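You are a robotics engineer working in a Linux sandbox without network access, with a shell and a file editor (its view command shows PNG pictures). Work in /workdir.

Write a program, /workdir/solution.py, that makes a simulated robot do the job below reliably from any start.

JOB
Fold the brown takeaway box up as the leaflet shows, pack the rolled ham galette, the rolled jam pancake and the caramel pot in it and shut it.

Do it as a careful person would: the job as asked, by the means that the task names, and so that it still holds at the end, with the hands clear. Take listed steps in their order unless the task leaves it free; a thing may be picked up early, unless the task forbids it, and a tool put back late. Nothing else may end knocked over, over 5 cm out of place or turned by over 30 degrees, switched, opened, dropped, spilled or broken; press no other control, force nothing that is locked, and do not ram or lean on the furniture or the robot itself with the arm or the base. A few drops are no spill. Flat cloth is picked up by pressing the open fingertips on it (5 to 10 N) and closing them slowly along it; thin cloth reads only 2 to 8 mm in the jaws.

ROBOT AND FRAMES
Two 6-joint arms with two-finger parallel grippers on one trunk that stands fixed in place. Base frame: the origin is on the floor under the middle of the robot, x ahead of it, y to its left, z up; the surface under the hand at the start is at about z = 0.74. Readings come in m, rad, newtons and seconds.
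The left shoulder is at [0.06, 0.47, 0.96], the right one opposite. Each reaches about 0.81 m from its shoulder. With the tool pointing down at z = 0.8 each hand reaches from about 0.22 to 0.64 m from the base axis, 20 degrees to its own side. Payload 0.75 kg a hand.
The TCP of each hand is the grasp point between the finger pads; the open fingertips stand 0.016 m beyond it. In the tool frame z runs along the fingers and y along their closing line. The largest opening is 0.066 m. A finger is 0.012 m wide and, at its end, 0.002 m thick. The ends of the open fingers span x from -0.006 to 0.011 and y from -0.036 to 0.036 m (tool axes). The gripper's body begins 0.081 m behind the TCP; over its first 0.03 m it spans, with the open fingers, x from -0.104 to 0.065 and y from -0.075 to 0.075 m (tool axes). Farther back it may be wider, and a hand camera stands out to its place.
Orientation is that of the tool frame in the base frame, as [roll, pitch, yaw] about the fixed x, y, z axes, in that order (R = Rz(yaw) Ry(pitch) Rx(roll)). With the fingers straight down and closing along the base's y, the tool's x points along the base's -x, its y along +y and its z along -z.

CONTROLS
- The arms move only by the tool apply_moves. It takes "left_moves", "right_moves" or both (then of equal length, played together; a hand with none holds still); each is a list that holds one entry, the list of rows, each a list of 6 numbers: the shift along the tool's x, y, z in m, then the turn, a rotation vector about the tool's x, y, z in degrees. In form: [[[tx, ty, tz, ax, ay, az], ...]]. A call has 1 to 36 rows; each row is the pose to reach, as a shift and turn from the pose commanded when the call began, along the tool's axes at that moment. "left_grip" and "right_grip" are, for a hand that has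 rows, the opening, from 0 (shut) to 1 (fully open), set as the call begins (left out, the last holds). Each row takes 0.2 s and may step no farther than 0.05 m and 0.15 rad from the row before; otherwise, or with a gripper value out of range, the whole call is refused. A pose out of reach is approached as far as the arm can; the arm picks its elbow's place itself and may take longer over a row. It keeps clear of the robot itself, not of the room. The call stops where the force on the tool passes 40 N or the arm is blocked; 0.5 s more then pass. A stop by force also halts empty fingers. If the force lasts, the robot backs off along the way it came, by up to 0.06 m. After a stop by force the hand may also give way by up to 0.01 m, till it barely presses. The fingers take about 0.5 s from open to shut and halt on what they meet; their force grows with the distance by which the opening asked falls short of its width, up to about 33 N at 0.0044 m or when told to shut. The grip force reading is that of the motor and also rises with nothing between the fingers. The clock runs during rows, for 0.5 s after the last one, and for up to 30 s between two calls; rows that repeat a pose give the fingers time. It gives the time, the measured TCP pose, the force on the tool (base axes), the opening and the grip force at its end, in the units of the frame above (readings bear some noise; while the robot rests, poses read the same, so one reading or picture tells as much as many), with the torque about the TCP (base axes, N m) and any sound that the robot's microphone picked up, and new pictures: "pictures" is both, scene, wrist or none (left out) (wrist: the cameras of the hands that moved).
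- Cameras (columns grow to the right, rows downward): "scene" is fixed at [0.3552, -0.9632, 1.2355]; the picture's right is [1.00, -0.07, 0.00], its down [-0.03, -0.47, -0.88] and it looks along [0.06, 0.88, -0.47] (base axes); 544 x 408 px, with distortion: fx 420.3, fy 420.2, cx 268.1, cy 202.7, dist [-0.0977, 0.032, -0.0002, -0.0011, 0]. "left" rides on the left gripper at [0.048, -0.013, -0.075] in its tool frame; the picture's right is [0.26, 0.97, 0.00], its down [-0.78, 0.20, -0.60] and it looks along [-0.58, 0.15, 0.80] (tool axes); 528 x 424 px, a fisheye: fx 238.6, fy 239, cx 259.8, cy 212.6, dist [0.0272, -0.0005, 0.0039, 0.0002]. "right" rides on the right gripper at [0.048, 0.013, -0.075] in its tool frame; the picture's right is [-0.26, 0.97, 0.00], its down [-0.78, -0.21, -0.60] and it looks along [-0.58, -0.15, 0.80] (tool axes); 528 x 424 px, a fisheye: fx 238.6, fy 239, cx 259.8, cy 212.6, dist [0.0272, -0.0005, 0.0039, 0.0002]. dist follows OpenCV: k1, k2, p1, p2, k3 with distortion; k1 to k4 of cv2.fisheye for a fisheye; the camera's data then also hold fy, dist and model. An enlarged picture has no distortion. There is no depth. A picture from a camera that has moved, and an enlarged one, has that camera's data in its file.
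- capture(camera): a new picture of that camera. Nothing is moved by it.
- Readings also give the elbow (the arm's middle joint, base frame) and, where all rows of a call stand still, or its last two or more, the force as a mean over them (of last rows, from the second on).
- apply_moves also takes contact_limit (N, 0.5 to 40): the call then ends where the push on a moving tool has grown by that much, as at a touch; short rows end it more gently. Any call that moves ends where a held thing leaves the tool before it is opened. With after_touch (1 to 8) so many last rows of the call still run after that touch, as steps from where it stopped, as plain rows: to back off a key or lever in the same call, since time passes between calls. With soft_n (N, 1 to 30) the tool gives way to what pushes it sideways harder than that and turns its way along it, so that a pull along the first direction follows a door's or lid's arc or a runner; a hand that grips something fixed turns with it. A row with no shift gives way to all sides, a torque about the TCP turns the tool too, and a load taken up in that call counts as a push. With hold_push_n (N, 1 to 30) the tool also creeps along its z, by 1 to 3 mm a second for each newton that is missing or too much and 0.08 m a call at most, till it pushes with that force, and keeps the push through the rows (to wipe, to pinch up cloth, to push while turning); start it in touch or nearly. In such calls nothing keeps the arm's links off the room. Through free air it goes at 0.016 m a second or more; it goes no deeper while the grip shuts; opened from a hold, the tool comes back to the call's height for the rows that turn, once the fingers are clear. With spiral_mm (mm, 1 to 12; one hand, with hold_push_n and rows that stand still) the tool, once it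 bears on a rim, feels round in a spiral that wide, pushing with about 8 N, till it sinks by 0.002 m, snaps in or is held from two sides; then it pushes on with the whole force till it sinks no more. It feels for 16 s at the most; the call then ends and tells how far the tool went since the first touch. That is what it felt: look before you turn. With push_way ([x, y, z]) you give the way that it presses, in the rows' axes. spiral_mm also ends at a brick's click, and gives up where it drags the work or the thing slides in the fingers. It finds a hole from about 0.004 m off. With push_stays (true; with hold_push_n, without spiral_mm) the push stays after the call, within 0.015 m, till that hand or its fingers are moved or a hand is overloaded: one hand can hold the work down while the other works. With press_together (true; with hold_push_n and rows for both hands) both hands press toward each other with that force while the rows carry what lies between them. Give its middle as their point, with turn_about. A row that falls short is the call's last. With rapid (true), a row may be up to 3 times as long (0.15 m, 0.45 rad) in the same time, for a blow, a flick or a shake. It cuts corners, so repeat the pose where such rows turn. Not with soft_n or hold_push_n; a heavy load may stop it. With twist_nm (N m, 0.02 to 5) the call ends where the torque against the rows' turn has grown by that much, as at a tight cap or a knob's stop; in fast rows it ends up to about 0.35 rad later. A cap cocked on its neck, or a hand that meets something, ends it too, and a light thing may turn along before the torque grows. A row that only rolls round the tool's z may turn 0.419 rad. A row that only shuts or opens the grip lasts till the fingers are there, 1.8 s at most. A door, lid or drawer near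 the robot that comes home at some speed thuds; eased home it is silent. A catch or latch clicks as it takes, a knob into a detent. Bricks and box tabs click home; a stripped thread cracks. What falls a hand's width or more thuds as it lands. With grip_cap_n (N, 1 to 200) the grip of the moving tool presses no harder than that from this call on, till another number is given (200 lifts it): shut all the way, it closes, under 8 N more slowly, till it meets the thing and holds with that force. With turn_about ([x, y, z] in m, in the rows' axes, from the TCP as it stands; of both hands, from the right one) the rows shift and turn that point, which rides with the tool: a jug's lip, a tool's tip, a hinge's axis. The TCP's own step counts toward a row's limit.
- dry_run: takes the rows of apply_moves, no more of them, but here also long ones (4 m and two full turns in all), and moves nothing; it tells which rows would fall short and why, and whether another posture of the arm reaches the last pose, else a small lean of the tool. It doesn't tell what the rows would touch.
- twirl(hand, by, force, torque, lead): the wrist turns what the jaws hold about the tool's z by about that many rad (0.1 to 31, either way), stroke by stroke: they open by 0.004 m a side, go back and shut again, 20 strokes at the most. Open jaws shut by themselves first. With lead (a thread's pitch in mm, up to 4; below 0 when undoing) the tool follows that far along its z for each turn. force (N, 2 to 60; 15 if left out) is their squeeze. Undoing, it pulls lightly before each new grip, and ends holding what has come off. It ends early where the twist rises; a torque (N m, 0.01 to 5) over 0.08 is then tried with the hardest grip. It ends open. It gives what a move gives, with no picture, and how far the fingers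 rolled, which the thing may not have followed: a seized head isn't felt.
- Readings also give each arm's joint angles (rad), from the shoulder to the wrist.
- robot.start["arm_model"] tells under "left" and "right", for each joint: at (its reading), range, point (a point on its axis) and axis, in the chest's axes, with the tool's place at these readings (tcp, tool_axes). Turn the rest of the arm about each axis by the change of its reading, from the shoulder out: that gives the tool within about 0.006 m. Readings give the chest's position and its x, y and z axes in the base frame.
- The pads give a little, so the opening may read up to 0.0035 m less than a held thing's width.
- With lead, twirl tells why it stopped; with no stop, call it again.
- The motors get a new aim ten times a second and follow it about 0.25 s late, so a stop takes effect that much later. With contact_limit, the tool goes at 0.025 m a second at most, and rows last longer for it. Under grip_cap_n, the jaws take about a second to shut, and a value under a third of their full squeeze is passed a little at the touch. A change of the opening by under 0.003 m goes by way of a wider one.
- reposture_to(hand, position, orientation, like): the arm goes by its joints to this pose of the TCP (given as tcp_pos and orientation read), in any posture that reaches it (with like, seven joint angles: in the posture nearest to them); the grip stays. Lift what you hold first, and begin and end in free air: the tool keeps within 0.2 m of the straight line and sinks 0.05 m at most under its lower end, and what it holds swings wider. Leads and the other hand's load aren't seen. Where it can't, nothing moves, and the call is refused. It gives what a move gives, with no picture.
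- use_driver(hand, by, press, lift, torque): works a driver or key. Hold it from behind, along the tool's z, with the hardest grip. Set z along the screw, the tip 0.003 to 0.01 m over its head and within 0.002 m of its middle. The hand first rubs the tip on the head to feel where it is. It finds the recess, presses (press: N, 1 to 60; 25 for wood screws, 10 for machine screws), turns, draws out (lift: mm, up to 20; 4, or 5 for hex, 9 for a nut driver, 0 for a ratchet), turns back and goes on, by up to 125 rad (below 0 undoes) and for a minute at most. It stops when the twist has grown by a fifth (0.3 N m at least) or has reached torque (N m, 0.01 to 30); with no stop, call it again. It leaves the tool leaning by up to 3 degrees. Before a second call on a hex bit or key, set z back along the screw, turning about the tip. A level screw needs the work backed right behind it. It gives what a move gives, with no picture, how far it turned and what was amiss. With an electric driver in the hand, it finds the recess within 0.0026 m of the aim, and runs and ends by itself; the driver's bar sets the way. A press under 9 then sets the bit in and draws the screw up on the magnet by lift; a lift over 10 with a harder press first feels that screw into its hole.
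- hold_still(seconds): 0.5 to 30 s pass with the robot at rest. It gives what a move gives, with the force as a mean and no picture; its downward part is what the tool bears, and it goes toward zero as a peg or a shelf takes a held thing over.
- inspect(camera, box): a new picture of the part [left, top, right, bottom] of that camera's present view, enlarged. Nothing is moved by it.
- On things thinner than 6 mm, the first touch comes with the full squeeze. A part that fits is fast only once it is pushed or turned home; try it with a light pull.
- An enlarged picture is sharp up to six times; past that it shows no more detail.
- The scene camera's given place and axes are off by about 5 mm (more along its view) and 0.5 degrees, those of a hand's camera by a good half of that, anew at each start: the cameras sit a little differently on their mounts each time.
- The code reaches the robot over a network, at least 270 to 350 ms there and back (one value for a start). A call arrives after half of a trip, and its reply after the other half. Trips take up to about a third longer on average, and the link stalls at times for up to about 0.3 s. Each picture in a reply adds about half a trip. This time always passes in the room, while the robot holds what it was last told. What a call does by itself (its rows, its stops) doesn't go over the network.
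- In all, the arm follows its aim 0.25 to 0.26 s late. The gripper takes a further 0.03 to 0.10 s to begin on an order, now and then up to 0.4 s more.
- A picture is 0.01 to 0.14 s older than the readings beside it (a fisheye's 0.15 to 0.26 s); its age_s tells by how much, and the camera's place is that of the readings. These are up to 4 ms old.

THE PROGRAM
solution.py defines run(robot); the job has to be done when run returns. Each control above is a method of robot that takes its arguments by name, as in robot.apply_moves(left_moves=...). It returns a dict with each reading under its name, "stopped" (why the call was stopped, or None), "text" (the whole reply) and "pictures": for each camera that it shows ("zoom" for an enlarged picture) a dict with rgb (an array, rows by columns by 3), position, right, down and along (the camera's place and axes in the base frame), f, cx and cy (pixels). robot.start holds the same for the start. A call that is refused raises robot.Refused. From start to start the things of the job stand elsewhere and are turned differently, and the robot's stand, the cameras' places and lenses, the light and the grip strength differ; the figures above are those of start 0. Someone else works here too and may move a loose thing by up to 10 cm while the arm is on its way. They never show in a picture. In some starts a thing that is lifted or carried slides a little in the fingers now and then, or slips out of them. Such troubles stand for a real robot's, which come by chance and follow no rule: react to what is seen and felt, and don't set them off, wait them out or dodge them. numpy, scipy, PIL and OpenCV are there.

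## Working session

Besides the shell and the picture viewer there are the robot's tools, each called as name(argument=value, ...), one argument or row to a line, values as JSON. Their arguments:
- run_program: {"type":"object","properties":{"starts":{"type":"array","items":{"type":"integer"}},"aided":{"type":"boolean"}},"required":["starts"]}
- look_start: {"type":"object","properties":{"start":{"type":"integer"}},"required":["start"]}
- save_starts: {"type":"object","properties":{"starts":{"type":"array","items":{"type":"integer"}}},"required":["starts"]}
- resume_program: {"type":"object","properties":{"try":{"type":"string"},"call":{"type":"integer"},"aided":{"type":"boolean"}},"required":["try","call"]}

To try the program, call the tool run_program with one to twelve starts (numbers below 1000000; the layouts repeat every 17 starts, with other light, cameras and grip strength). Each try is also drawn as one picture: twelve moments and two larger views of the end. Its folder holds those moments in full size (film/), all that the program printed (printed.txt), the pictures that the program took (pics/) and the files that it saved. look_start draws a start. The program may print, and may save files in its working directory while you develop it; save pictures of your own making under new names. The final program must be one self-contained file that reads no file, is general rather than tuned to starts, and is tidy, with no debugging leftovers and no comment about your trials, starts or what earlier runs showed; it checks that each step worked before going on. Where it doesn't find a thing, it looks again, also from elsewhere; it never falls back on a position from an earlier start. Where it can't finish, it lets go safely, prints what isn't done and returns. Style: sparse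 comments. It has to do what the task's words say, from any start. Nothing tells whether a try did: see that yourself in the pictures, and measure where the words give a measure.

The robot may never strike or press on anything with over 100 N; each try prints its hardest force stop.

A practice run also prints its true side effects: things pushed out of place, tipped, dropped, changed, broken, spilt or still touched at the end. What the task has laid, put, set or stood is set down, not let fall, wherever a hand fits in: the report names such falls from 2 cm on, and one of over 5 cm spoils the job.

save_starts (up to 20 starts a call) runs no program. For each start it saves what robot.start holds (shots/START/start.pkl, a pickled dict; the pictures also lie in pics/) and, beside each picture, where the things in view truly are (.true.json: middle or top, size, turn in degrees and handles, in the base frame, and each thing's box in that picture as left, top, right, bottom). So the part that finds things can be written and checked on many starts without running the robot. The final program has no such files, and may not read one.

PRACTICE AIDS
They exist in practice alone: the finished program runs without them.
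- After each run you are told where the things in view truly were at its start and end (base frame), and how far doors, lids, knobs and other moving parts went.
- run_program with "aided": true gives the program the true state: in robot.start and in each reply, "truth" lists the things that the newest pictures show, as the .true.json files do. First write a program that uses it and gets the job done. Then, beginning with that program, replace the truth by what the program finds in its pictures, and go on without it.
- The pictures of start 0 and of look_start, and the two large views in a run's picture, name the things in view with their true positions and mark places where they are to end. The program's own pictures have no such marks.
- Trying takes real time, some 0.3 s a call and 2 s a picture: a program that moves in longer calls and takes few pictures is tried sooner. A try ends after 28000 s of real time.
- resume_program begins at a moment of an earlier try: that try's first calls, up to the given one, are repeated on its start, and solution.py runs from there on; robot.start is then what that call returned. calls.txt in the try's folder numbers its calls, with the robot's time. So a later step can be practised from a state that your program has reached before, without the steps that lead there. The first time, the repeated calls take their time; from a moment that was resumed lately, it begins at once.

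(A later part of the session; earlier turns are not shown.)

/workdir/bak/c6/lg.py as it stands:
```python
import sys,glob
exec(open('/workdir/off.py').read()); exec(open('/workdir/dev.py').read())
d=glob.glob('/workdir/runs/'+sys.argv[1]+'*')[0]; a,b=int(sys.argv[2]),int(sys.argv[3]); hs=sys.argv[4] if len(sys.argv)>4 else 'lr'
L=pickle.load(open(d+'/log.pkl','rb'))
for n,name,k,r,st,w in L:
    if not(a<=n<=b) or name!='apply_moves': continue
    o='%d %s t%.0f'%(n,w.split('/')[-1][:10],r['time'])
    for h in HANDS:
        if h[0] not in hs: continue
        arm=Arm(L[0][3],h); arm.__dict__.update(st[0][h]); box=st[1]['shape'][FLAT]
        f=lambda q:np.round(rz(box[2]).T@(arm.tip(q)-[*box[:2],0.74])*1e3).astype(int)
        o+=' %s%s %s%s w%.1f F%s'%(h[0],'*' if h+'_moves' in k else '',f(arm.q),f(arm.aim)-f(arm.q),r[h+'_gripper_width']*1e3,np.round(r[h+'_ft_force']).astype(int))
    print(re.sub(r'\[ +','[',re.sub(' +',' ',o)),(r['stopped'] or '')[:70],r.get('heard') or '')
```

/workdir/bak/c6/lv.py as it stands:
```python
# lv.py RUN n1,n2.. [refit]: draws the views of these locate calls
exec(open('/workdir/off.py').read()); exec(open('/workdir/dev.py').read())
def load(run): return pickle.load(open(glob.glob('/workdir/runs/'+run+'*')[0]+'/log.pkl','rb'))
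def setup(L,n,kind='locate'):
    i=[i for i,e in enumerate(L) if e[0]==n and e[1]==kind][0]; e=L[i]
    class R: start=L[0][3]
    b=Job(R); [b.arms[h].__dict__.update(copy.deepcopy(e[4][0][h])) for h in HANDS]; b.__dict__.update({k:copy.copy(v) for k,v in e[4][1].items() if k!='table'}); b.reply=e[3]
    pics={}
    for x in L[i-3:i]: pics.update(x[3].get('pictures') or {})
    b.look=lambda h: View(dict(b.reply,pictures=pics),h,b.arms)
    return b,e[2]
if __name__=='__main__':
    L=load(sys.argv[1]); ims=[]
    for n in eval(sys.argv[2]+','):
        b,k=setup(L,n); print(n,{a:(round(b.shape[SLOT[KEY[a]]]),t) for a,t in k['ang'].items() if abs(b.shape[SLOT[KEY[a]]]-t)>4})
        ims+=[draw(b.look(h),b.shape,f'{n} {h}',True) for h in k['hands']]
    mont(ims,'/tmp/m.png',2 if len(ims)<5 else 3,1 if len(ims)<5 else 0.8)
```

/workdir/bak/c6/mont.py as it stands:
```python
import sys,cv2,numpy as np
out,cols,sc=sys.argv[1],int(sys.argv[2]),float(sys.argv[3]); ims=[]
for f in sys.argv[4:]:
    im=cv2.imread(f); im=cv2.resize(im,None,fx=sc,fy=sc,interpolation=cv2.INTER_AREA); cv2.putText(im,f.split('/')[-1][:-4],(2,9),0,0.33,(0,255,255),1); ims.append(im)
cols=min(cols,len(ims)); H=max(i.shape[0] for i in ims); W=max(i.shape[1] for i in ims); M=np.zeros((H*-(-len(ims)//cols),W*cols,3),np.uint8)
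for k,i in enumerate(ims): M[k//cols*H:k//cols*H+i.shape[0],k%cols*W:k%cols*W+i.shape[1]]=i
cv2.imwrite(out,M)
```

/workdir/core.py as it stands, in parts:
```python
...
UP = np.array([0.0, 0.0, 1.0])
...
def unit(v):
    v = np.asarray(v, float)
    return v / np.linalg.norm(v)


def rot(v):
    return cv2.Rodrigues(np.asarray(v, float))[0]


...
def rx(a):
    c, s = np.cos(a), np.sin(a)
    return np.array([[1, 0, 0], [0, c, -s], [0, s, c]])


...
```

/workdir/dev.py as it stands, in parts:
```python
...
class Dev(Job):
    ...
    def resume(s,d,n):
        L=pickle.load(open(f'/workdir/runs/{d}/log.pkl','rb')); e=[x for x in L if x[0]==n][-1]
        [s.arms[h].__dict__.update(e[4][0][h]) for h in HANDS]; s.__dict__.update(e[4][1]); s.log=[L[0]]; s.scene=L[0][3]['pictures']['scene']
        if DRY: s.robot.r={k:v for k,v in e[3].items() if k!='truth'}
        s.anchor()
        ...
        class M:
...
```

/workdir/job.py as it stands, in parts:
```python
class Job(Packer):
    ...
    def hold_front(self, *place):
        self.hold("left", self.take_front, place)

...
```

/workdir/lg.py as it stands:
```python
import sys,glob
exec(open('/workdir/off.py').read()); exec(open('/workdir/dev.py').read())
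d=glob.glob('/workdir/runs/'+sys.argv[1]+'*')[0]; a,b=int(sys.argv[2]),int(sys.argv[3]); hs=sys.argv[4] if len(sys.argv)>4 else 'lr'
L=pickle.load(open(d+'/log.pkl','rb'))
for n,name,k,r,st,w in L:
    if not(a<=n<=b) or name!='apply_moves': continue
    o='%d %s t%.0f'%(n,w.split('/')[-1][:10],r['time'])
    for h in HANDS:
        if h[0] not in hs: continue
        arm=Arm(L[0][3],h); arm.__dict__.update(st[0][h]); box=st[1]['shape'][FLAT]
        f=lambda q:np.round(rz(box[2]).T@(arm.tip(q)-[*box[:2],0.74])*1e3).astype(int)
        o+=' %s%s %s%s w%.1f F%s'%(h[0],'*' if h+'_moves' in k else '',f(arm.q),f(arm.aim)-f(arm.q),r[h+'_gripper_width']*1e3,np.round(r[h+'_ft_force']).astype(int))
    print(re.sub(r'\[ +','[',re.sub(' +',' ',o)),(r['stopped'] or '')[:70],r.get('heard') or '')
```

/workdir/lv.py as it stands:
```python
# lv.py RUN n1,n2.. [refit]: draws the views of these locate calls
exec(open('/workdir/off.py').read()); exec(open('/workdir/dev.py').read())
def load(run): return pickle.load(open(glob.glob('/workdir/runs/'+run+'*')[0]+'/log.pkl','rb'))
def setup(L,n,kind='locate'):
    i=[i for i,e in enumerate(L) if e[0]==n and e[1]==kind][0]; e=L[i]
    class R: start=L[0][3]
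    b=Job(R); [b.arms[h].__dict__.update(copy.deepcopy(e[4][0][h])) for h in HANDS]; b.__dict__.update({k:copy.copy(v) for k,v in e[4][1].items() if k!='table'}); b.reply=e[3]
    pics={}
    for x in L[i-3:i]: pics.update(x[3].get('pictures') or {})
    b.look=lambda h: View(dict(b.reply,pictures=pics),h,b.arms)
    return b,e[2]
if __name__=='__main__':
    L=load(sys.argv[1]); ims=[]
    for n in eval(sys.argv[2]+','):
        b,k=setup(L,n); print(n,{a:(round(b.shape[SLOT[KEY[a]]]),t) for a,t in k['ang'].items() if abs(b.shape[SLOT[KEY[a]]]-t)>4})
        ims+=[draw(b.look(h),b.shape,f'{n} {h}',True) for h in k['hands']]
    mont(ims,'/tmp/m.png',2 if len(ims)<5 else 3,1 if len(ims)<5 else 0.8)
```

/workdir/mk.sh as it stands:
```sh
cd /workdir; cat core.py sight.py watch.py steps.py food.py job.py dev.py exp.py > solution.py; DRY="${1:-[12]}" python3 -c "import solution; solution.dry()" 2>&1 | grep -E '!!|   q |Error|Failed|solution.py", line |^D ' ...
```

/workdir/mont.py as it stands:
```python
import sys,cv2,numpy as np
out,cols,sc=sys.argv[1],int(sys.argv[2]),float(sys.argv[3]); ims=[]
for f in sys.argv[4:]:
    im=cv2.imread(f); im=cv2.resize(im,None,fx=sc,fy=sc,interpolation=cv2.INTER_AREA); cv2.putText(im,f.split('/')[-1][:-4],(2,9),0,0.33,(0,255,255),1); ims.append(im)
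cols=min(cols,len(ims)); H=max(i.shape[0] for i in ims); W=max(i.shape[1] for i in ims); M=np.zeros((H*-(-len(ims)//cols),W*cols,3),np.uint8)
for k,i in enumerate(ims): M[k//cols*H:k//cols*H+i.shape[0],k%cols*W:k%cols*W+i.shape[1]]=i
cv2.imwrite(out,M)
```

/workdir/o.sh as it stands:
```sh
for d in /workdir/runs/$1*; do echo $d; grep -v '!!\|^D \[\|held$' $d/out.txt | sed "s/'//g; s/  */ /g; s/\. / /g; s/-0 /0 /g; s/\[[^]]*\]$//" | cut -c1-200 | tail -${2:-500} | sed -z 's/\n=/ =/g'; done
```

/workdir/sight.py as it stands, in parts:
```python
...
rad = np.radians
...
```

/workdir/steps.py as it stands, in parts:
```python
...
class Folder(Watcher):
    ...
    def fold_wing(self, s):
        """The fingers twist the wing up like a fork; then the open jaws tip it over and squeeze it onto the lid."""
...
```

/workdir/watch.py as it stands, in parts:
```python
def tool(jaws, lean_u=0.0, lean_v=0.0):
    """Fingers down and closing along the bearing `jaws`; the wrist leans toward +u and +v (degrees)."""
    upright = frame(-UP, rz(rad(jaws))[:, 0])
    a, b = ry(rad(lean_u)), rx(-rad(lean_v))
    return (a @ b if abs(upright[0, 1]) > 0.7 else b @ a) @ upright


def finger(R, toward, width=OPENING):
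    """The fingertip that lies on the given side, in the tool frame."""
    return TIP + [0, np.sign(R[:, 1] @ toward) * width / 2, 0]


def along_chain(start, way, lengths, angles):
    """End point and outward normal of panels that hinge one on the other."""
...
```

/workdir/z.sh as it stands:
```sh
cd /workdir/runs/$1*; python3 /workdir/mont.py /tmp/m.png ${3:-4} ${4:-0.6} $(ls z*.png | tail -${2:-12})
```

View /tmp/m.png

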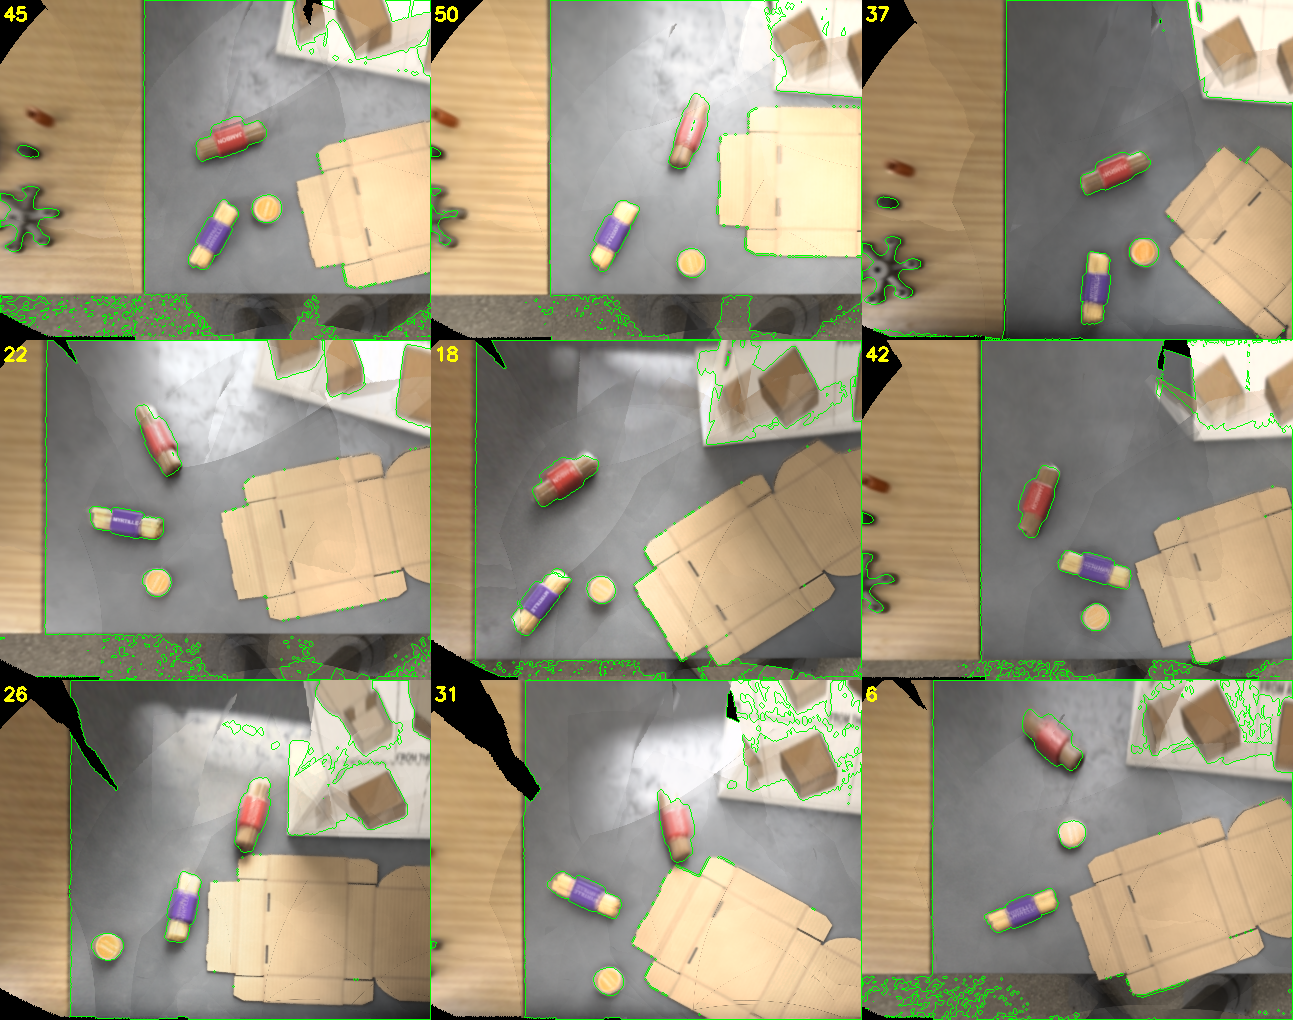

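```bash
cd /workdir && python3 lv.py 068_start26 128 && cp /tmp/m.png /tmp/a.png && python3 lv.py 068_start31 289 && python3 mont.py /tmp/m.png 1 1 /tmp/a.png /tmp/m.png; python3 lg.py 068_start31 273 305 r;  python3 lg.py 068_start18 1 405 r | grep fold_wing | head -12
```

```text
128 {'Sn': (68, 24)}
289 {'B': (33, 25), 'L': (2, 13)}
273 hold t590 r [2 -169 131][-1 -1 -1] w65.5 F[1 0 -5]  
276 raise_back t596 r* [-2 -336 83][2 -1 0] w65.5 F[2 1 2]  
277 raise_back t598 r* [1 -337 41][-1 0 0] w65.5 F[-5 1 5]  
278 raise_back t601 r* [2 -264 118][-2 2 -1] w65.9 F[0 -1 -8]  
279 raise_back t605 r* [1 -34 228][-1 0 0] w65.5 F[-7 -6 0]  
280 raise_back t609 r* [1 -250 134][-1 -1 -1] w65.5 F[1 0 3]  
281 raise_back t610 r* [1 -300 182][-1 0 0] w65.5 F[1 1 -7]  
282 raise_back t612 r* [1 -301 199][-1 1 1] w65.5 F[1 1 -6]  
283 stand_by t613 r* [1 -301 200][-1 1 0] w65.5 F[1 1 -8]  
284 stand_by t618 r* [3 -199 230][-2 -1 0] w65.5 F[-4 -3 -1]  
287 hold t621 r [1 -202 230][-3 -1 0] w65.5 F[-4 -3 0]  
290 fold_wing t631 r* [97 -277 186][27 -20 -14] w65.5 F[-7 -1 1]  
291 fold_wing t634 r* [124 -298 174][0 1 -2] w65.5 F[-10 0 1]  
292 fold_wing t636 r* [115 -222 104][0 -1 1] w65.5 F[2 0 3]  
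293 fold_wing t638 r* [114 -221 102][1 -2 3] w1.9 F[-5 0 1]  
294 fold_wing t639 r* [114 -208 122][1 2 2] w1.9 F[0 -1 -8]  
295 fold_wing t643 r* [79 -193 139][-3 3 1] w5.2 F[13 3 -3]  
296 fold_wing t647 r* [90 -263 223][-1 1 0] w12.2 F[11 2 -1]  
297 fold_wing t654 r* [101 -72 179][-1 1 0] w65.9 F[-10 -10 -2]  
298 fold_wing t656 r* [71 -70 179][-7 5 -2] w65.9 F[-6 -9 -1]  
299 fold_wing t662 r* [54 -76 172][-7 5 -2] w2.6 F[-12 -14 0]  
300 fold_wing t667 r* [81 -298 162][-2 0 -2] w65.9 F[4 0 -5]  
301 fold_wing t668 r* [80 -299 200][-1 1 0] w65.9 F[1 1 -5]  
302 stand_by t669 r* [80 -298 201][-1 0 -1] w65.9 F[1 1 -6]  
303 stand_by t674 r* [-1 -200 230][0 0 0] w65.9 F[10 6 2]  
254 fold_wing t552 r* [98 -283 178][26 -21 -15] w65.9 F[-10 -1 0]  
255 fold_wing t554 r* [124 -303 165][0 -1 -2] w65.9 F[-10 1 2]  
256 fold_wing t556 r* [114 -227 98][1 0 1] w65.9 F[2 0 3]  
257 fold_wing t558 r* [114 -224 99][1 -3 0] w2.9 F[-4 0 4]  
258 fold_wing t560 r* [116 -205 123][-1 -1 1] w1.9 F[2 0 -8]  
259 fold_wing t564 r* [78 -192 140][-2 2 0] w5.1 F[11 3 -2]  
260 fold_wing t568 r* [90 -263 222][-1 1 1] w11.8 F[12 2 -1]  
261 fold_wing t575 r* [100 -73 179][0 2 0] w65.9 F[-9 -9 0]  
262 fold_wing t577 r* [72 -72 178][-8 7 -1] w65.9 F[-6 -9 -2]  
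263 fold_wing t582 r* [56 -77 173][-9 6 -3] w6.4 F[-6 -8 2]  
264 fold_wing t587 r* [80 -299 160][-1 1 0] w65.9 F[2 0 -6]  
265 fold_wing t588 r* [80 -299 200][-1 1 0] w65.9 F[2 0 -7]  
```

View /tmp/m.png

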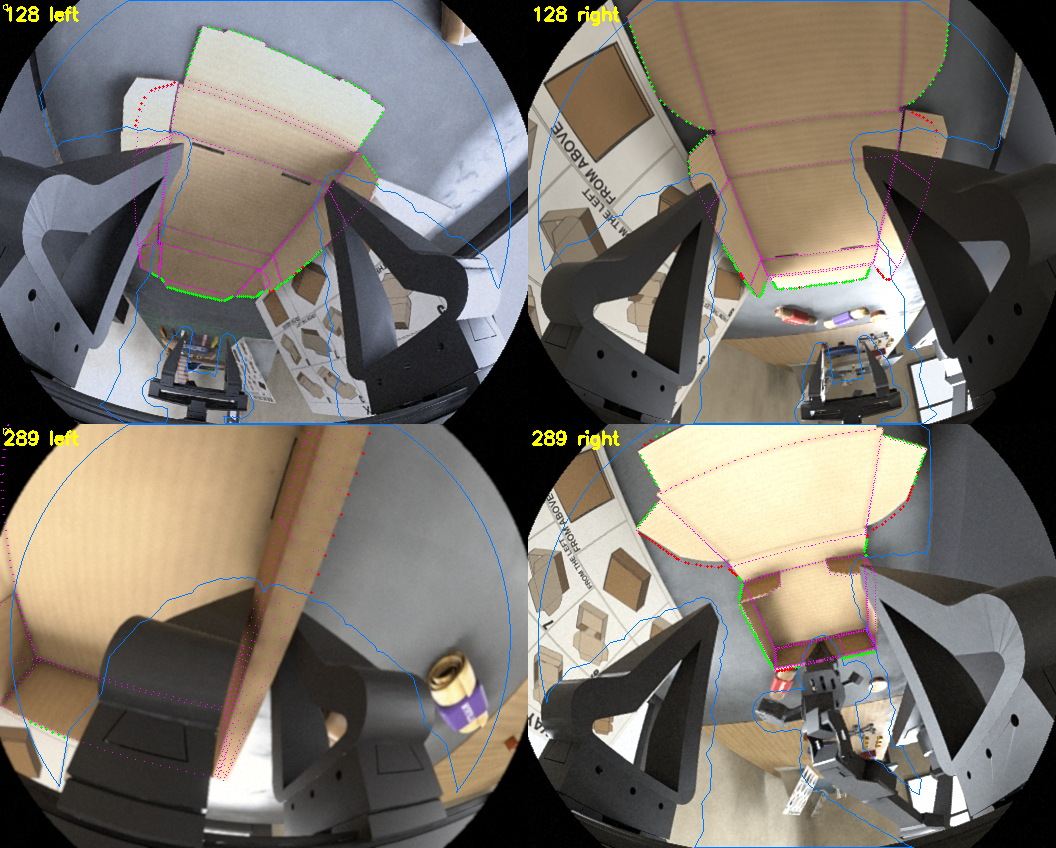

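```bash
cd /workdir && cat > exp.py <<'E'
MARK=('fold_wing',)
def go(b):
    b.resume('068_start31',286)
    b.hold_front(0.365,-0.03,0); b.fold_wing(1)
E
sh mk.sh "[14]" | tail -1; for n in 18 22 37 42 50; do echo == $n; sh o.sh 068_start$n | grep -v '^#\|^F\|^S\|^D carry' | grep 'stop\|{\|0\.[0-8][0-9] \|W[pn]\|>>' | cut -c1-110; done; sed -n '/def edges/,/^def calibrate/p' sight.py
```

```text
D time 668
== 18
L82 Sp89 @426 -122 -7 e 0 -1 0.1 {Sp: (72, 89)}
L85 @426 -122 -7 e -1 -3 0.4 94 0.83 
L123 Sn69 @428 -117 -7 e 0 0 0.2 295 0.86  =123 near side
L126 @429 -117 -7 e 0 0 0.2 181 0.73 {Sn: (104, 69)}
L132 Sn89 @368 -126 -1 e -1 0 0.0 {Sn: (119, 89)}
L140 Sp65 EFp64 @368 -127 -1 e 0 -2 -0.1 148 0.90 {Sn: (117, 88)} =140 far front ear
L144 @367 -122 0 e 0 -1 -0.2 {Sn: (127, 88)}
L152 EFn81 @368 -122 -1 e 0 0 -0.0 {Sn: (135, 88)} =152 near front ear
L156 @365 -126 1 e -1 0 -0.2 {Sn: (148, 88)}
L167 F40 EFn84 Sp61 @364 -127 1 e -1 0 -0.0 {Sn: (150, 88)} =167 front wall
L171 @366 -68 0 e -1 0 -0.2 173 0.87 {Sn: (153, 87)}
L196 F90 T72 I108 EFn90 Sp88 EFp90 @368 -70 -1 e 0 0 0.2 {I: (90, 108), T: (90, 72)}
 >> 198 seat_front heard: click, click
L208 T94 I85 @365 -73 -3 e -1 -1 0.6 {T: (66, 94), I: (47, 85)} =208 inner wall
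L269 B87 Wp93 @360 -28 -2 e 0 0 0.1  =269 far wing
L289 Wn94 @385 -28 6 e 0 1 0.3  =289 near wing
L302 I88 K54 @363 -30 0 e 0 1 0.8 162 0.78 {L: (22, 0)}
L309 @363 -30 0 e 0 0 0.2 363 0.90 {L: (7, -1)} =309 tuck
L319 B32 @363 -30 0 e 0 0 0.3 202 0.82 
L334 @362 -30 0 e 0 0 0.2 196 0.86 {EBn: (68, 85)}
L350 @362 -30 0 e 0 0 0.2 {EBn: (69, 85)}
L358 @362 -30 0 e 0 0 0.3 {EBn: (69, 85)}
L369 @362 -29 0 e 0 0 0.1 {EBn: (69, 85)}
== 22
L69 Sp89 @425 -124 -7 e -1 -1 -0.2 {Sp: (72, 89)}
L72 @425 -124 -7 e 0 -3 -0.3 106 0.89 
L119 Sn88 @369 -125 0 e -1 -1 -0.2 {Sn: (77, 88)}
L184 EFn90 F90 T79 I101 Sp89 EFp90 @368 -70 0 e -1 -1 -0.3 {Sn: (79, 89)}
 >> 185 seat_front heard: click, click
L196 T94 I85 @368 -70 0 e 0 0 -0.3 {T: (66, 94), I: (47, 85)} =196 inner wall
L257 B85 Wp94 @358 -30 -2 e 0 1 0.3  =257 far wing
L277 Wn94 @389 -32 8 e 0 1 -0.1  =277 near wing
L290 K54 @365 -31 0 e 0 2 0.4 {L: (17, 4)}
L297 @364 -30 0 e 0 0 -0.2 {L: (11, 3)} =297 tuck
L321 B29 @364 -30 0 e 0 0 -0.1 230 0.89 
== 37
L107 Sp90 @423 -123 -8 e -1 0 -0.0 157 0.85 {Sp: (71, 90)}
L110 @422 -123 -8 e 1 2 -0.2 93 0.82 
L154 Sn88 @367 -125 0 e 1 1 -0.0 {Sn: (80, 88)}
L176 @367 -125 0 e 0 0 0.1 {Sn: (96, 88)}
L187 Sp62 F42 EFn84 @367 -124 1 e 1 1 -0.0 {Sn: (97, 88)} =187 front wall
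L219 Sp89 EFp90 F90 EFn90 T78 I102 @367 -67 -1 e 1 -1 -0.2 48 0.79 {Sn: (81, 89)}
 >> 221 seat_front heard: click, click
L240 @362 -32 -1 e 1 0 -0.0 113 0.71 
L248 EBp85 @361 -32 0 e 1 0 -0.2 108 0.74  =248 far back ear
L251 @361 -32 0 e 1 1 -0.1 108 0.74 
L259 EBn85 @361 -31 0 e 1 0 -0.4 107 0.74  =259 near back ear
L262 @361 -31 0 e 1 0 -0.2 107 0.74  =273 back wall
L293 B88 Wp94 @363 -33 -1 e 1 0 -0.3  =293 far wing
L313 Wn94 @388 -31 7 e 0 0 -0.2 169 0.87  =313 near wing
L326 K54 @365 -29 0 e 0 1 0.3 170 0.83 {K: (46, 54), L: (20, 0)}
L333 @364 -28 0 e 0 1 -0.1 {L: (9, 0)} =333 tuck
L342 B31 @364 -29 0 e 0 0 0.1 219 0.86 
== 42
L89 @423 -124 -7 e -2 2 0.1 99 0.87 
L133 Sn89 @368 -129 -1 e 0 0 0.3 {Sn: (79, 89)}
L200 F90 Sp88 T72 EFp90 I108 EFn90 @368 -71 -1 e 3 0 0.1 {I: (90, 108), T: (90, 72), Sn: (78, 88)}
 >> 202 seat_front heard: click, click
L273 B88 Wp93 @362 -32 -2 e -1 0 0.2  =273 far wing
L293 Wn94 @393 -33 7 e -1 1 0.2  =293 near wing
L306 K54 @367 -31 1 e -1 1 0.4 168 0.85 {L: (21, 0)}
L313 @367 -31 1 e -1 1 -0.1 {L: (8, 0)} =313 tuck
L322 B31 @367 -32 0 e -1 1 0.2 219 0.87 
L337 @367 -31 1 e -1 1 0.1 184 0.83 
== 50
L99 Sp89 @425 -124 -7 e 0 1 -0.0 {Sp: (68, 89)}
L146 Sn90 @368 -122 0 e 0 1 0.1 {Sn: (81, 90)}
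 >> 207 seat_front heard: click, click
L266 @365 -30 -1 e -1 1 -0.3 177 0.84 
L282 B84 Wp93 @360 -31 -2 e -1 1 0.3  =282 far wing
L302 Wn93 @389 -33 7 e -1 1 -0.1  =302 near wing
L315 K53 @366 -29 1 e -1 1 0.1 {L: (15, 6)}
L322 @366 -29 1 e -1 1 0.0 {L: (13, 6)} =322 tuck
L332 B28 @367 -30 1 e -2 1 0.3 210 0.83 
    def edges(self, points, reach):
        """For the points on the box's silhouette: their index, outward normal, and the card's edge found along it."""
        uv = self.pixels(points)
        mask = cv2.morphologyEx(self.silhouette(uv), cv2.MORPH_CLOSE, np.ones((7, 7), np.uint8)).astype(np.float32)
        i = np.tile(np.flatnonzero(STRAIGHT), 2)
        normal = (uv[i] - uv[i - 1]).mean(1)[:, ::-1] * np.repeat([[1, -1], [-1, 1]], len(i) // 2, 0)
        length = np.linalg.norm(normal, axis=1)
        normal /= length[:, None] + 1e-9
        face = (((uv[i, 1] - uv[i, 0]) * normal).sum(1) > 0).astype(int)
        line = lambda steps: uv[i, face][:, None] + np.reshape(steps, (-1, np.shape(steps)[-1], 1)) * normal[:, None]
        keep = (sample(mask, line([2, 4, 6])).max(1) < 0.3) & (sample(self.free, line([-3, 3])).min(1) > 0.9)
        keep &= length > 1
        i, face, normal = i[keep], face[keep], normal[keep]
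        steps = np.arange(-reach - 1.5, reach + 1.6, 0.5)
        drop = sample(self.warmth, line(steps - 1)) - sample(self.warmth, line(steps + 1))
        likely = sample(self.warmth, line(steps - 3)) > np.maximum(2 * sample(self.warmth, line(steps + 3.5)), 18)
        likely &= (drop > 4) & (drop >= np.roll(drop, 1, 1)) & (drop >= np.roll(drop, -1, 1))
        k = (drop * likely / (1 + (steps / reach) ** 2))[:, 1:-1].argmax(1) + 1
        a, b, c = (drop[np.arange(len(k)), k + j] for j in (-1, 0, 1))
        found = likely[np.arange(len(k)), k]
        offset = steps[k] + 0.25 * np.clip((a - c) / (a - 2 * b + c - 1e-6), -1, 1)
        return (i, face), normal, line(offset[:, None])[:, 0], found


class Fit:
    """Bends a guess of the box's shape, known to within `sigma`, to the edges in the views."""

    def __init__(self, views, guess, sigma, reaches=(20, 14, 9, 6, 4, 3)):
        self.shape = guess.copy()
        loose = np.flatnonzero(sigma)
        nudges = np.diag(sigma)[loose]
        for reach in reaches:
            matches = [view.edges(box_points(self.shape), reach) for view in views]
            found = np.concatenate([m[3] for m in matches])

            def misses(shape):
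                points = box_points(shape)
                return np.concatenate([((view.pixels(points[index]) - edge) * normal).sum(1)
                                       for view, (index, normal, edge, _) in zip(views, matches)])

            miss = misses(self.shape)
            J = np.column_stack([(misses(self.shape + 1e-3 * n) - miss) * 1e3 for n in nudges])
            for _ in range(4):
                weight = found / (1 + (3 * miss / reach) ** 2) ** 2 / reach
                H = J.T @ (J * weight[:, None]) + np.eye(len(loose))
                pull = J.T @ (weight * miss) + (self.shape - guess)[loose] / sigma[loose]
                self.shape = self.shape - np.linalg.solve(H, pull) @ nudges
                miss = misses(self.shape)
        self.covariance = nudges.T @ np.linalg.inv(H) @ nudges
        self.doubt = np.sqrt(np.diag(self.covariance))
        self.owner = np.concatenate([OWNER[m[0][0]] for m in matches])
        self.hit = found & (np.abs(miss) < 1.5)
        self.share = self.hit.sum() / max(len(self.hit), 40)


def coverage(views, shape):
    points = box_points(shape)
    return sum(view.overlap(points) for view in views)


def card_points(shape):
    """Points spread over the panels."""
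    grid = np.mgrid[-140:141:14.0, -332:200:14].reshape(2, -1).T
    return np.array([R[:, :2] @ g / 1000 + p for name, (R, p) in panel_frames(shape).items() for g in grid
                     if cv2.pointPolygonTest(np.float32(PANELS[name][3]), g, False) > 0])


def search(views, guess, dx, dy, turn):
    """The place within these bounds of the guess where the box covers most card and least lies round it."""
    inside = card_points(np.append(np.zeros(6), guess[6:]))
    grid = np.mgrid[-0.2:0.2:0.016, -0.4:0.26:0.016, 0:1].reshape(3, -1).T
    gap = np.linalg.norm(grid[:, None, :2] - inside[:, :2], axis=2).min(1)
    points = np.vstack([inside, grid[(gap > 0.018) & (gap < 0.042)]])
    signs = np.where(np.arange(len(points)) < len(inside), 1, -1)
    shifts = np.mgrid[-dx:dx + 1e-6:0.015, -dy:dy + 1e-6:0.015, 0:1].reshape(3, -1).T + guess[:3]
    best = []
    for yaw in guess[5] + rad(np.arange(-turn, turn + 1, 6)):
        placed = shifts[:, None] + points @ rz(yaw).T
        score = sum(sample(view.card, view.pixels(placed)) @ signs for view in views)
        best.append((score.max(), *shifts[score.argmax()], 0, 0, yaw))
    return np.append(max(best)[1:], guess[6:])


def calibrate(arms, views, fits):
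```

resume_program(
  try="068_start31",
  call=286,
  aided=true,
)

```text
start 31: the program ran to its end; ended at 673 s after 23 calls; force stops 0; side effects: crepe box front is still touched; crepe box inner is still touched; picture: runs/069_start31/film.png
truly, at the start (base frame, m): brown takeaway box middle [0.296, -0.055, 0.741], turned 151.0 degrees; rolled ham galette middle [0.538, 0.074, 0.752], turned 13.0 degrees; brown takeaway box inside top [0.295, -0.056, 0.743], turned 151.0 degrees; rolled jam pancake middle [0.407, 0.245, 0.752], turned 66.0 degrees; caramel pot middle [0.242, 0.202, 0.749], turned 41.0 degrees; brown takeaway box inner wall middle [0.378, 0.095, 0.741], turned to -0.0 degrees (shut 90.0, open 0.0); brown takeaway box wall top middle [0.363, 0.069, 0.741], turned to -0.0 degrees (shut 90.0, open 0.0); brown takeaway box back wall middle [0.243, -0.152, 0.741], turned to -0.0 degrees (shut 90.0, open 0.0); brown takeaway box front wall middle [0.349, 0.043, 0.741], turned to -0.0 degrees (shut 90.0, open 0.0); brown takeaway box right side middle [0.19, 0.003, 0.741], turned to 0.0 degrees (shut 90.0, open 0.0); brown takeaway box left side middle [0.402, -0.112, 0.741], turned to -0.0 degrees (shut 90.0, open 0.0); brown takeaway box right front ear middle [0.243, 0.1, 0.741], turned to -0.0 degrees (shut 90.0, open 0.0); brown takeaway box left back ear middle [0.349, -0.209, 0.741], turned to 0.0 degrees (shut 90.0, open 0.0); brown takeaway box left front ear middle [0.455, -0.015, 0.741], turned to -0.0 degrees (shut 90.0, open 0.0); brown takeaway box lid middle [0.193, -0.244, 0.741], turned to 0.0 degrees (shut 90.0, open 0.0); brown takeaway box left lid wing middle [0.288, -0.3, 0.741], turned to 0.0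 degrees (shut 90.0, open 0.0)
truly, at the end (base frame, m): brown takeaway box middle [0.363, -0.03, 0.742], turned 179.0 degrees; rolled ham galette middle [0.476, 0.163, 0.752], turned 61.0 degrees; brown takeaway box inside top [0.363, -0.032, 0.743], turned 179.0 degrees; rolled jam pancake middle [0.407, 0.245, 0.752], turned 66.0 degrees; caramel pot middle [0.249, 0.257, 0.749], turned 42.0 degrees; brown takeaway box front wall middle [0.364, 0.055, 0.768], turned to 89.6 degrees (shut 90.0, open 0.0); brown takeaway box inner wall middle [0.364, 0.048, 0.768], turned to 86.9 degrees (shut 90.0, open 0.0); brown takeaway box wall top middle [0.364, 0.051, 0.794], turned to 93.6 degrees (shut 90.0, open 0.0); brown takeaway box left front ear middle [0.429, 0.05, 0.768], turned to 89.6 degrees (shut 90.0, open 0.0); brown takeaway box lid flap middle [0.36, -0.283, 0.901], turned to -0.9 degrees (shut 90.0, open 0.0); brown takeaway box left side middle [0.457, -0.031, 0.768], turned to 89.6 degrees (shut 90.0, open 0.0); brown takeaway box right side middle [0.269, -0.029, 0.768], turned to 89.6 degrees (shut 90.0, open 0.0); brown takeaway box left lid wing middle [0.462, -0.205, 0.842], turned to 55.5 degrees (shut 90.0, open 0.0); brown takeaway box left back ear middle [0.427, -0.113, 0.769], turned to 86.3 degrees (shut 90.0, open 0.0); brown takeaway box right back ear middle [0.297, -0.112, 0.769], turned to 84.9 degrees (shut 90.0, open 0.0); brown takeaway box back wall middle [0.362, -0.136, 0.756], turned to 32.4 degrees (shut 90.0, open 0.0)
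truly, parts that move: brown takeaway box inner wall turns from 90 (shut) to 0 (open) degrees: -0 at the start, -0 to 109.1 on the way, 86.9 at the end; brown takeaway box wall top turns from 90 (shut) to 0 (open) degrees: -0 at the start, -0 to 96.6 on the way, 93.6 at the end; brown takeaway box back wall turns from 90 (shut) to 0 (open) degrees: -0 at the start, -0.4 to 76.8 on the way, 32.4 at the end; brown takeaway box front wall turns from 90 (shut) to 0 (open) degrees: -0 at the start, -0 to 90.6 on the way, 89.6 at the end; brown takeaway box right side turns from 90 (shut) to 0 (open) degrees: 0 at the start, 0 to 131.8 on the way, 89.6 at the end; brown takeaway box left side turns from 90 (shut) to 0 (open) degrees: -0 at the start, -0 to 136.7 on the way, 89.6 at the end; brown takeaway box right front ear turns from 90 (shut) to 0 (open) degrees: -0 at the start, -0 to 151.6 on the way, 89.6 at the end; brown takeaway box left back ear turns from 90 (shut) to 0 (open) degrees: 0 at the start, -3.5 to 167.2 on the way, 86.3 at the end
```

```bash
cd /workdir; sh o.sh 069; sh z.sh 069 6 3 0.8
```

```text
/workdir/runs/069_start31
L291 @365 -30 0 e 1 1 0.4 152 0.73 {L: (2, 13), B: (33, 25)}
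#296 (fork, 0.0019) L19 box [365 -30 0.] [ 117.3 -218.9 103.4] 
#299 (twisted, 0.0048) L13 Wp108 K-5 box [363.8 -30 -0.5] [ 82.6 -189.6 139.9] 
#302 (under, 0.0659) B72 L28 Wp56 K0 box [363 -30 -0.6] [103.6 -67.6 178.8] 
#304 (swept, 0.0659) Wp64 box [363 -30 -0.6] [ 75 -66.5 179.2] 
#306 (squeezed, 0.0026) B77 EBp89 L23 Wp56 box [363 -30 -0.6] [ 57.7 -72.5 172.3] 
#308 (done, 0.0659) EBp86 L14 box [363 -30 -0.6] [ 88.4 -295 160.3] 
```

View /tmp/m.png

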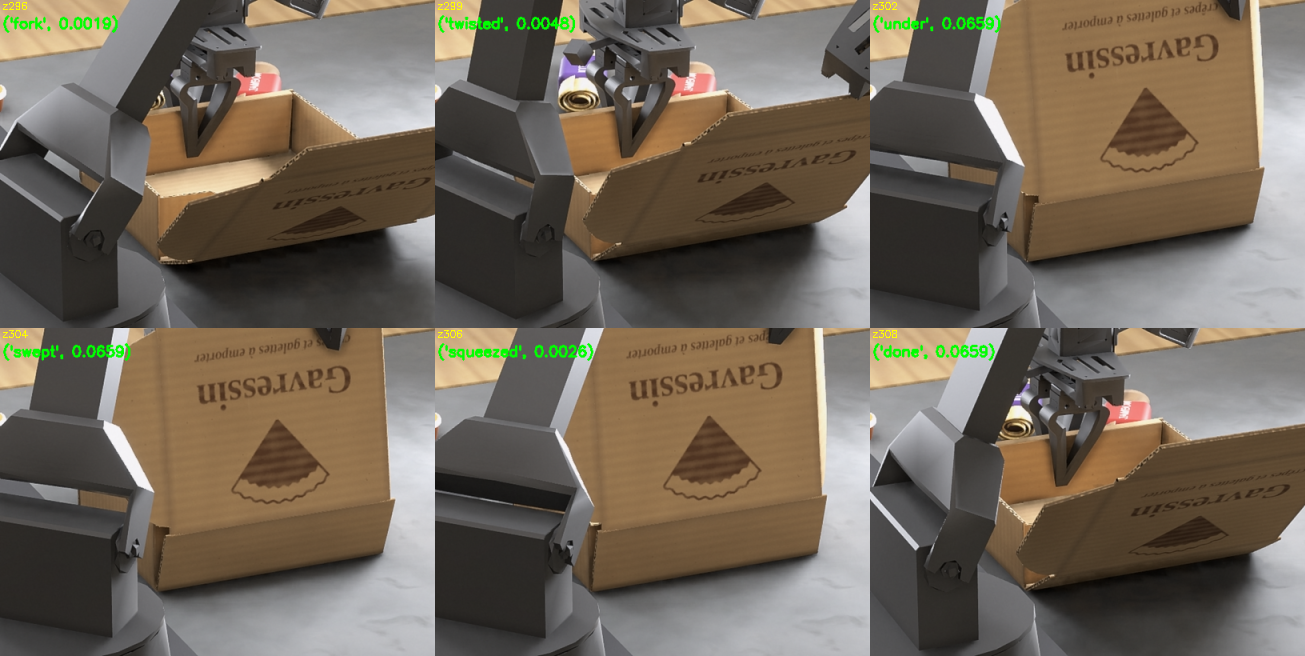

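```bash
cd /workdir && cat > t7.py <<'E'
exec(open('off.py').read())
s=1; d,n=unit(UP-V),unit(UP+V)
def lid(angle,x,y=0,far=0):
    point,out=along_chain((s*(89.4+x),-84,1.5),-V,[173+far],[angle]); return point-y*out
def jaws(roll,width,angle,x,far=-4,k=22,pp=4):
    pitch=max(angle-45-(76-roll)/pp,0)
    R=rx(-rad(pitch))@rot(n*s*rad(0.4*roll-k))@rot(d*s*rad(roll-90))@tool(90,0,-45)
    return lid(angle,x,-1.5-5*np.cos(rad(roll)),far)-R@finger(R,-n,width)*1e3,R
for B,Lh in((90,0),(84,10),(72,28),(62,42)):
  o,_=along_chain((89.4,-84,1.5),-V,[53],[B]); e,out=along_chain((0,0,0),-V,[1],[B+Lh]); M=np.array([U,-out,e])
  loc=lambda p:(p-o)@M.T+[0,0,53]
  print(B,Lh)
  for roll,w,x in((26,66,-18),(36,66,-52),(50,52,-47),(90,8,-42)):
    p,R=jaws(roll,w/1e3,92,x)
    rail=loc(p+np.mgrid[-20:21:5,-75:76:5,-81:-80].reshape(3,-1).T@R.T); k=(np.abs(rail[:,1])<5)&(rail[:,0]<-14)
    print('  roll',roll,'back',loc(p+R@finger(R,-n,w/1e3)*1e3).round(),'front',loc(p+R@finger(R,n,w/1e3)*1e3).round(),'rail over tuck',rail[k,2].min(initial=999).round()-254,'z',(M@R[:,2]).round(2))
E
python3 t7.py
```

```text
90 0
  roll 26 back [-18.  -0. 169.] front [ 40.  26. 186.] rail over tuck 8.0 z [ 0.2   0.18 -0.96]
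  roll 36 back [-52.   0. 169.] front [  1.  38. 181.] rail over tuck 10.0 z [ 0.13  0.14 -0.98]
  roll 50 back [-47.   1. 169.] front [-14.  41. 173.] rail over tuck 11.0 z [ 0.03  0.08 -1.  ]
  roll 90 back [-42.   4. 169.] front [-42.  12. 168.] rail over tuck 9.0 z [-0.24 -0.09 -0.97]
84 10
  roll 26 back [-18.  -3. 169.] front [ 40.  22. 188.] rail over tuck 15.0 z [ 0.2   0.25 -0.95]
  roll 36 back [-52.  -2. 170.] front [  1.  34. 184.] rail over tuck 13.0 z [ 0.13  0.21 -0.97]
  roll 50 back [-47.  -1. 170.] front [-14.  38. 177.] rail over tuck 13.0 z [ 0.03  0.15 -0.99]
  roll 90 back [-42.   2. 170.] front [-42.  10. 169.] rail over tuck 9.0 z [-0.24 -0.03 -0.97]
72 28
  roll 26 back [-18.  -5. 173.] front [ 40.  18. 194.] rail over tuck 745.0 z [ 0.2   0.34 -0.92]
  roll 36 back [-52.  -4. 173.] front [  1.  31. 191.] rail over tuck 23.0 z [ 0.13  0.31 -0.94]
  roll 50 back [-47.  -3. 173.] front [-14.  35. 184.] rail over tuck 19.0 z [ 0.03  0.25 -0.97]
  roll 90 back [-42.  -0. 173.] front [-42.   8. 174.] rail over tuck 13.0 z [-0.24  0.08 -0.97]
62 42
  roll 26 back [-18.  -6. 178.] front [ 40.  16. 201.] rail over tuck 745.0 z [ 0.2   0.41 -0.89]
  roll 36 back [-52.  -5. 178.] front [  1.  28. 199.] rail over tuck 32.0 z [ 0.13  0.37 -0.92]
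  roll 50 back [-47.  -4. 178.] front [-14.  33. 192.] rail over tuck 27.0 z [ 0.03  0.32 -0.95]
  roll 90 back [-42.  -1. 179.] front [-42.   7. 180.] rail over tuck 19.0 z [-0.24  0.14 -0.96]
```

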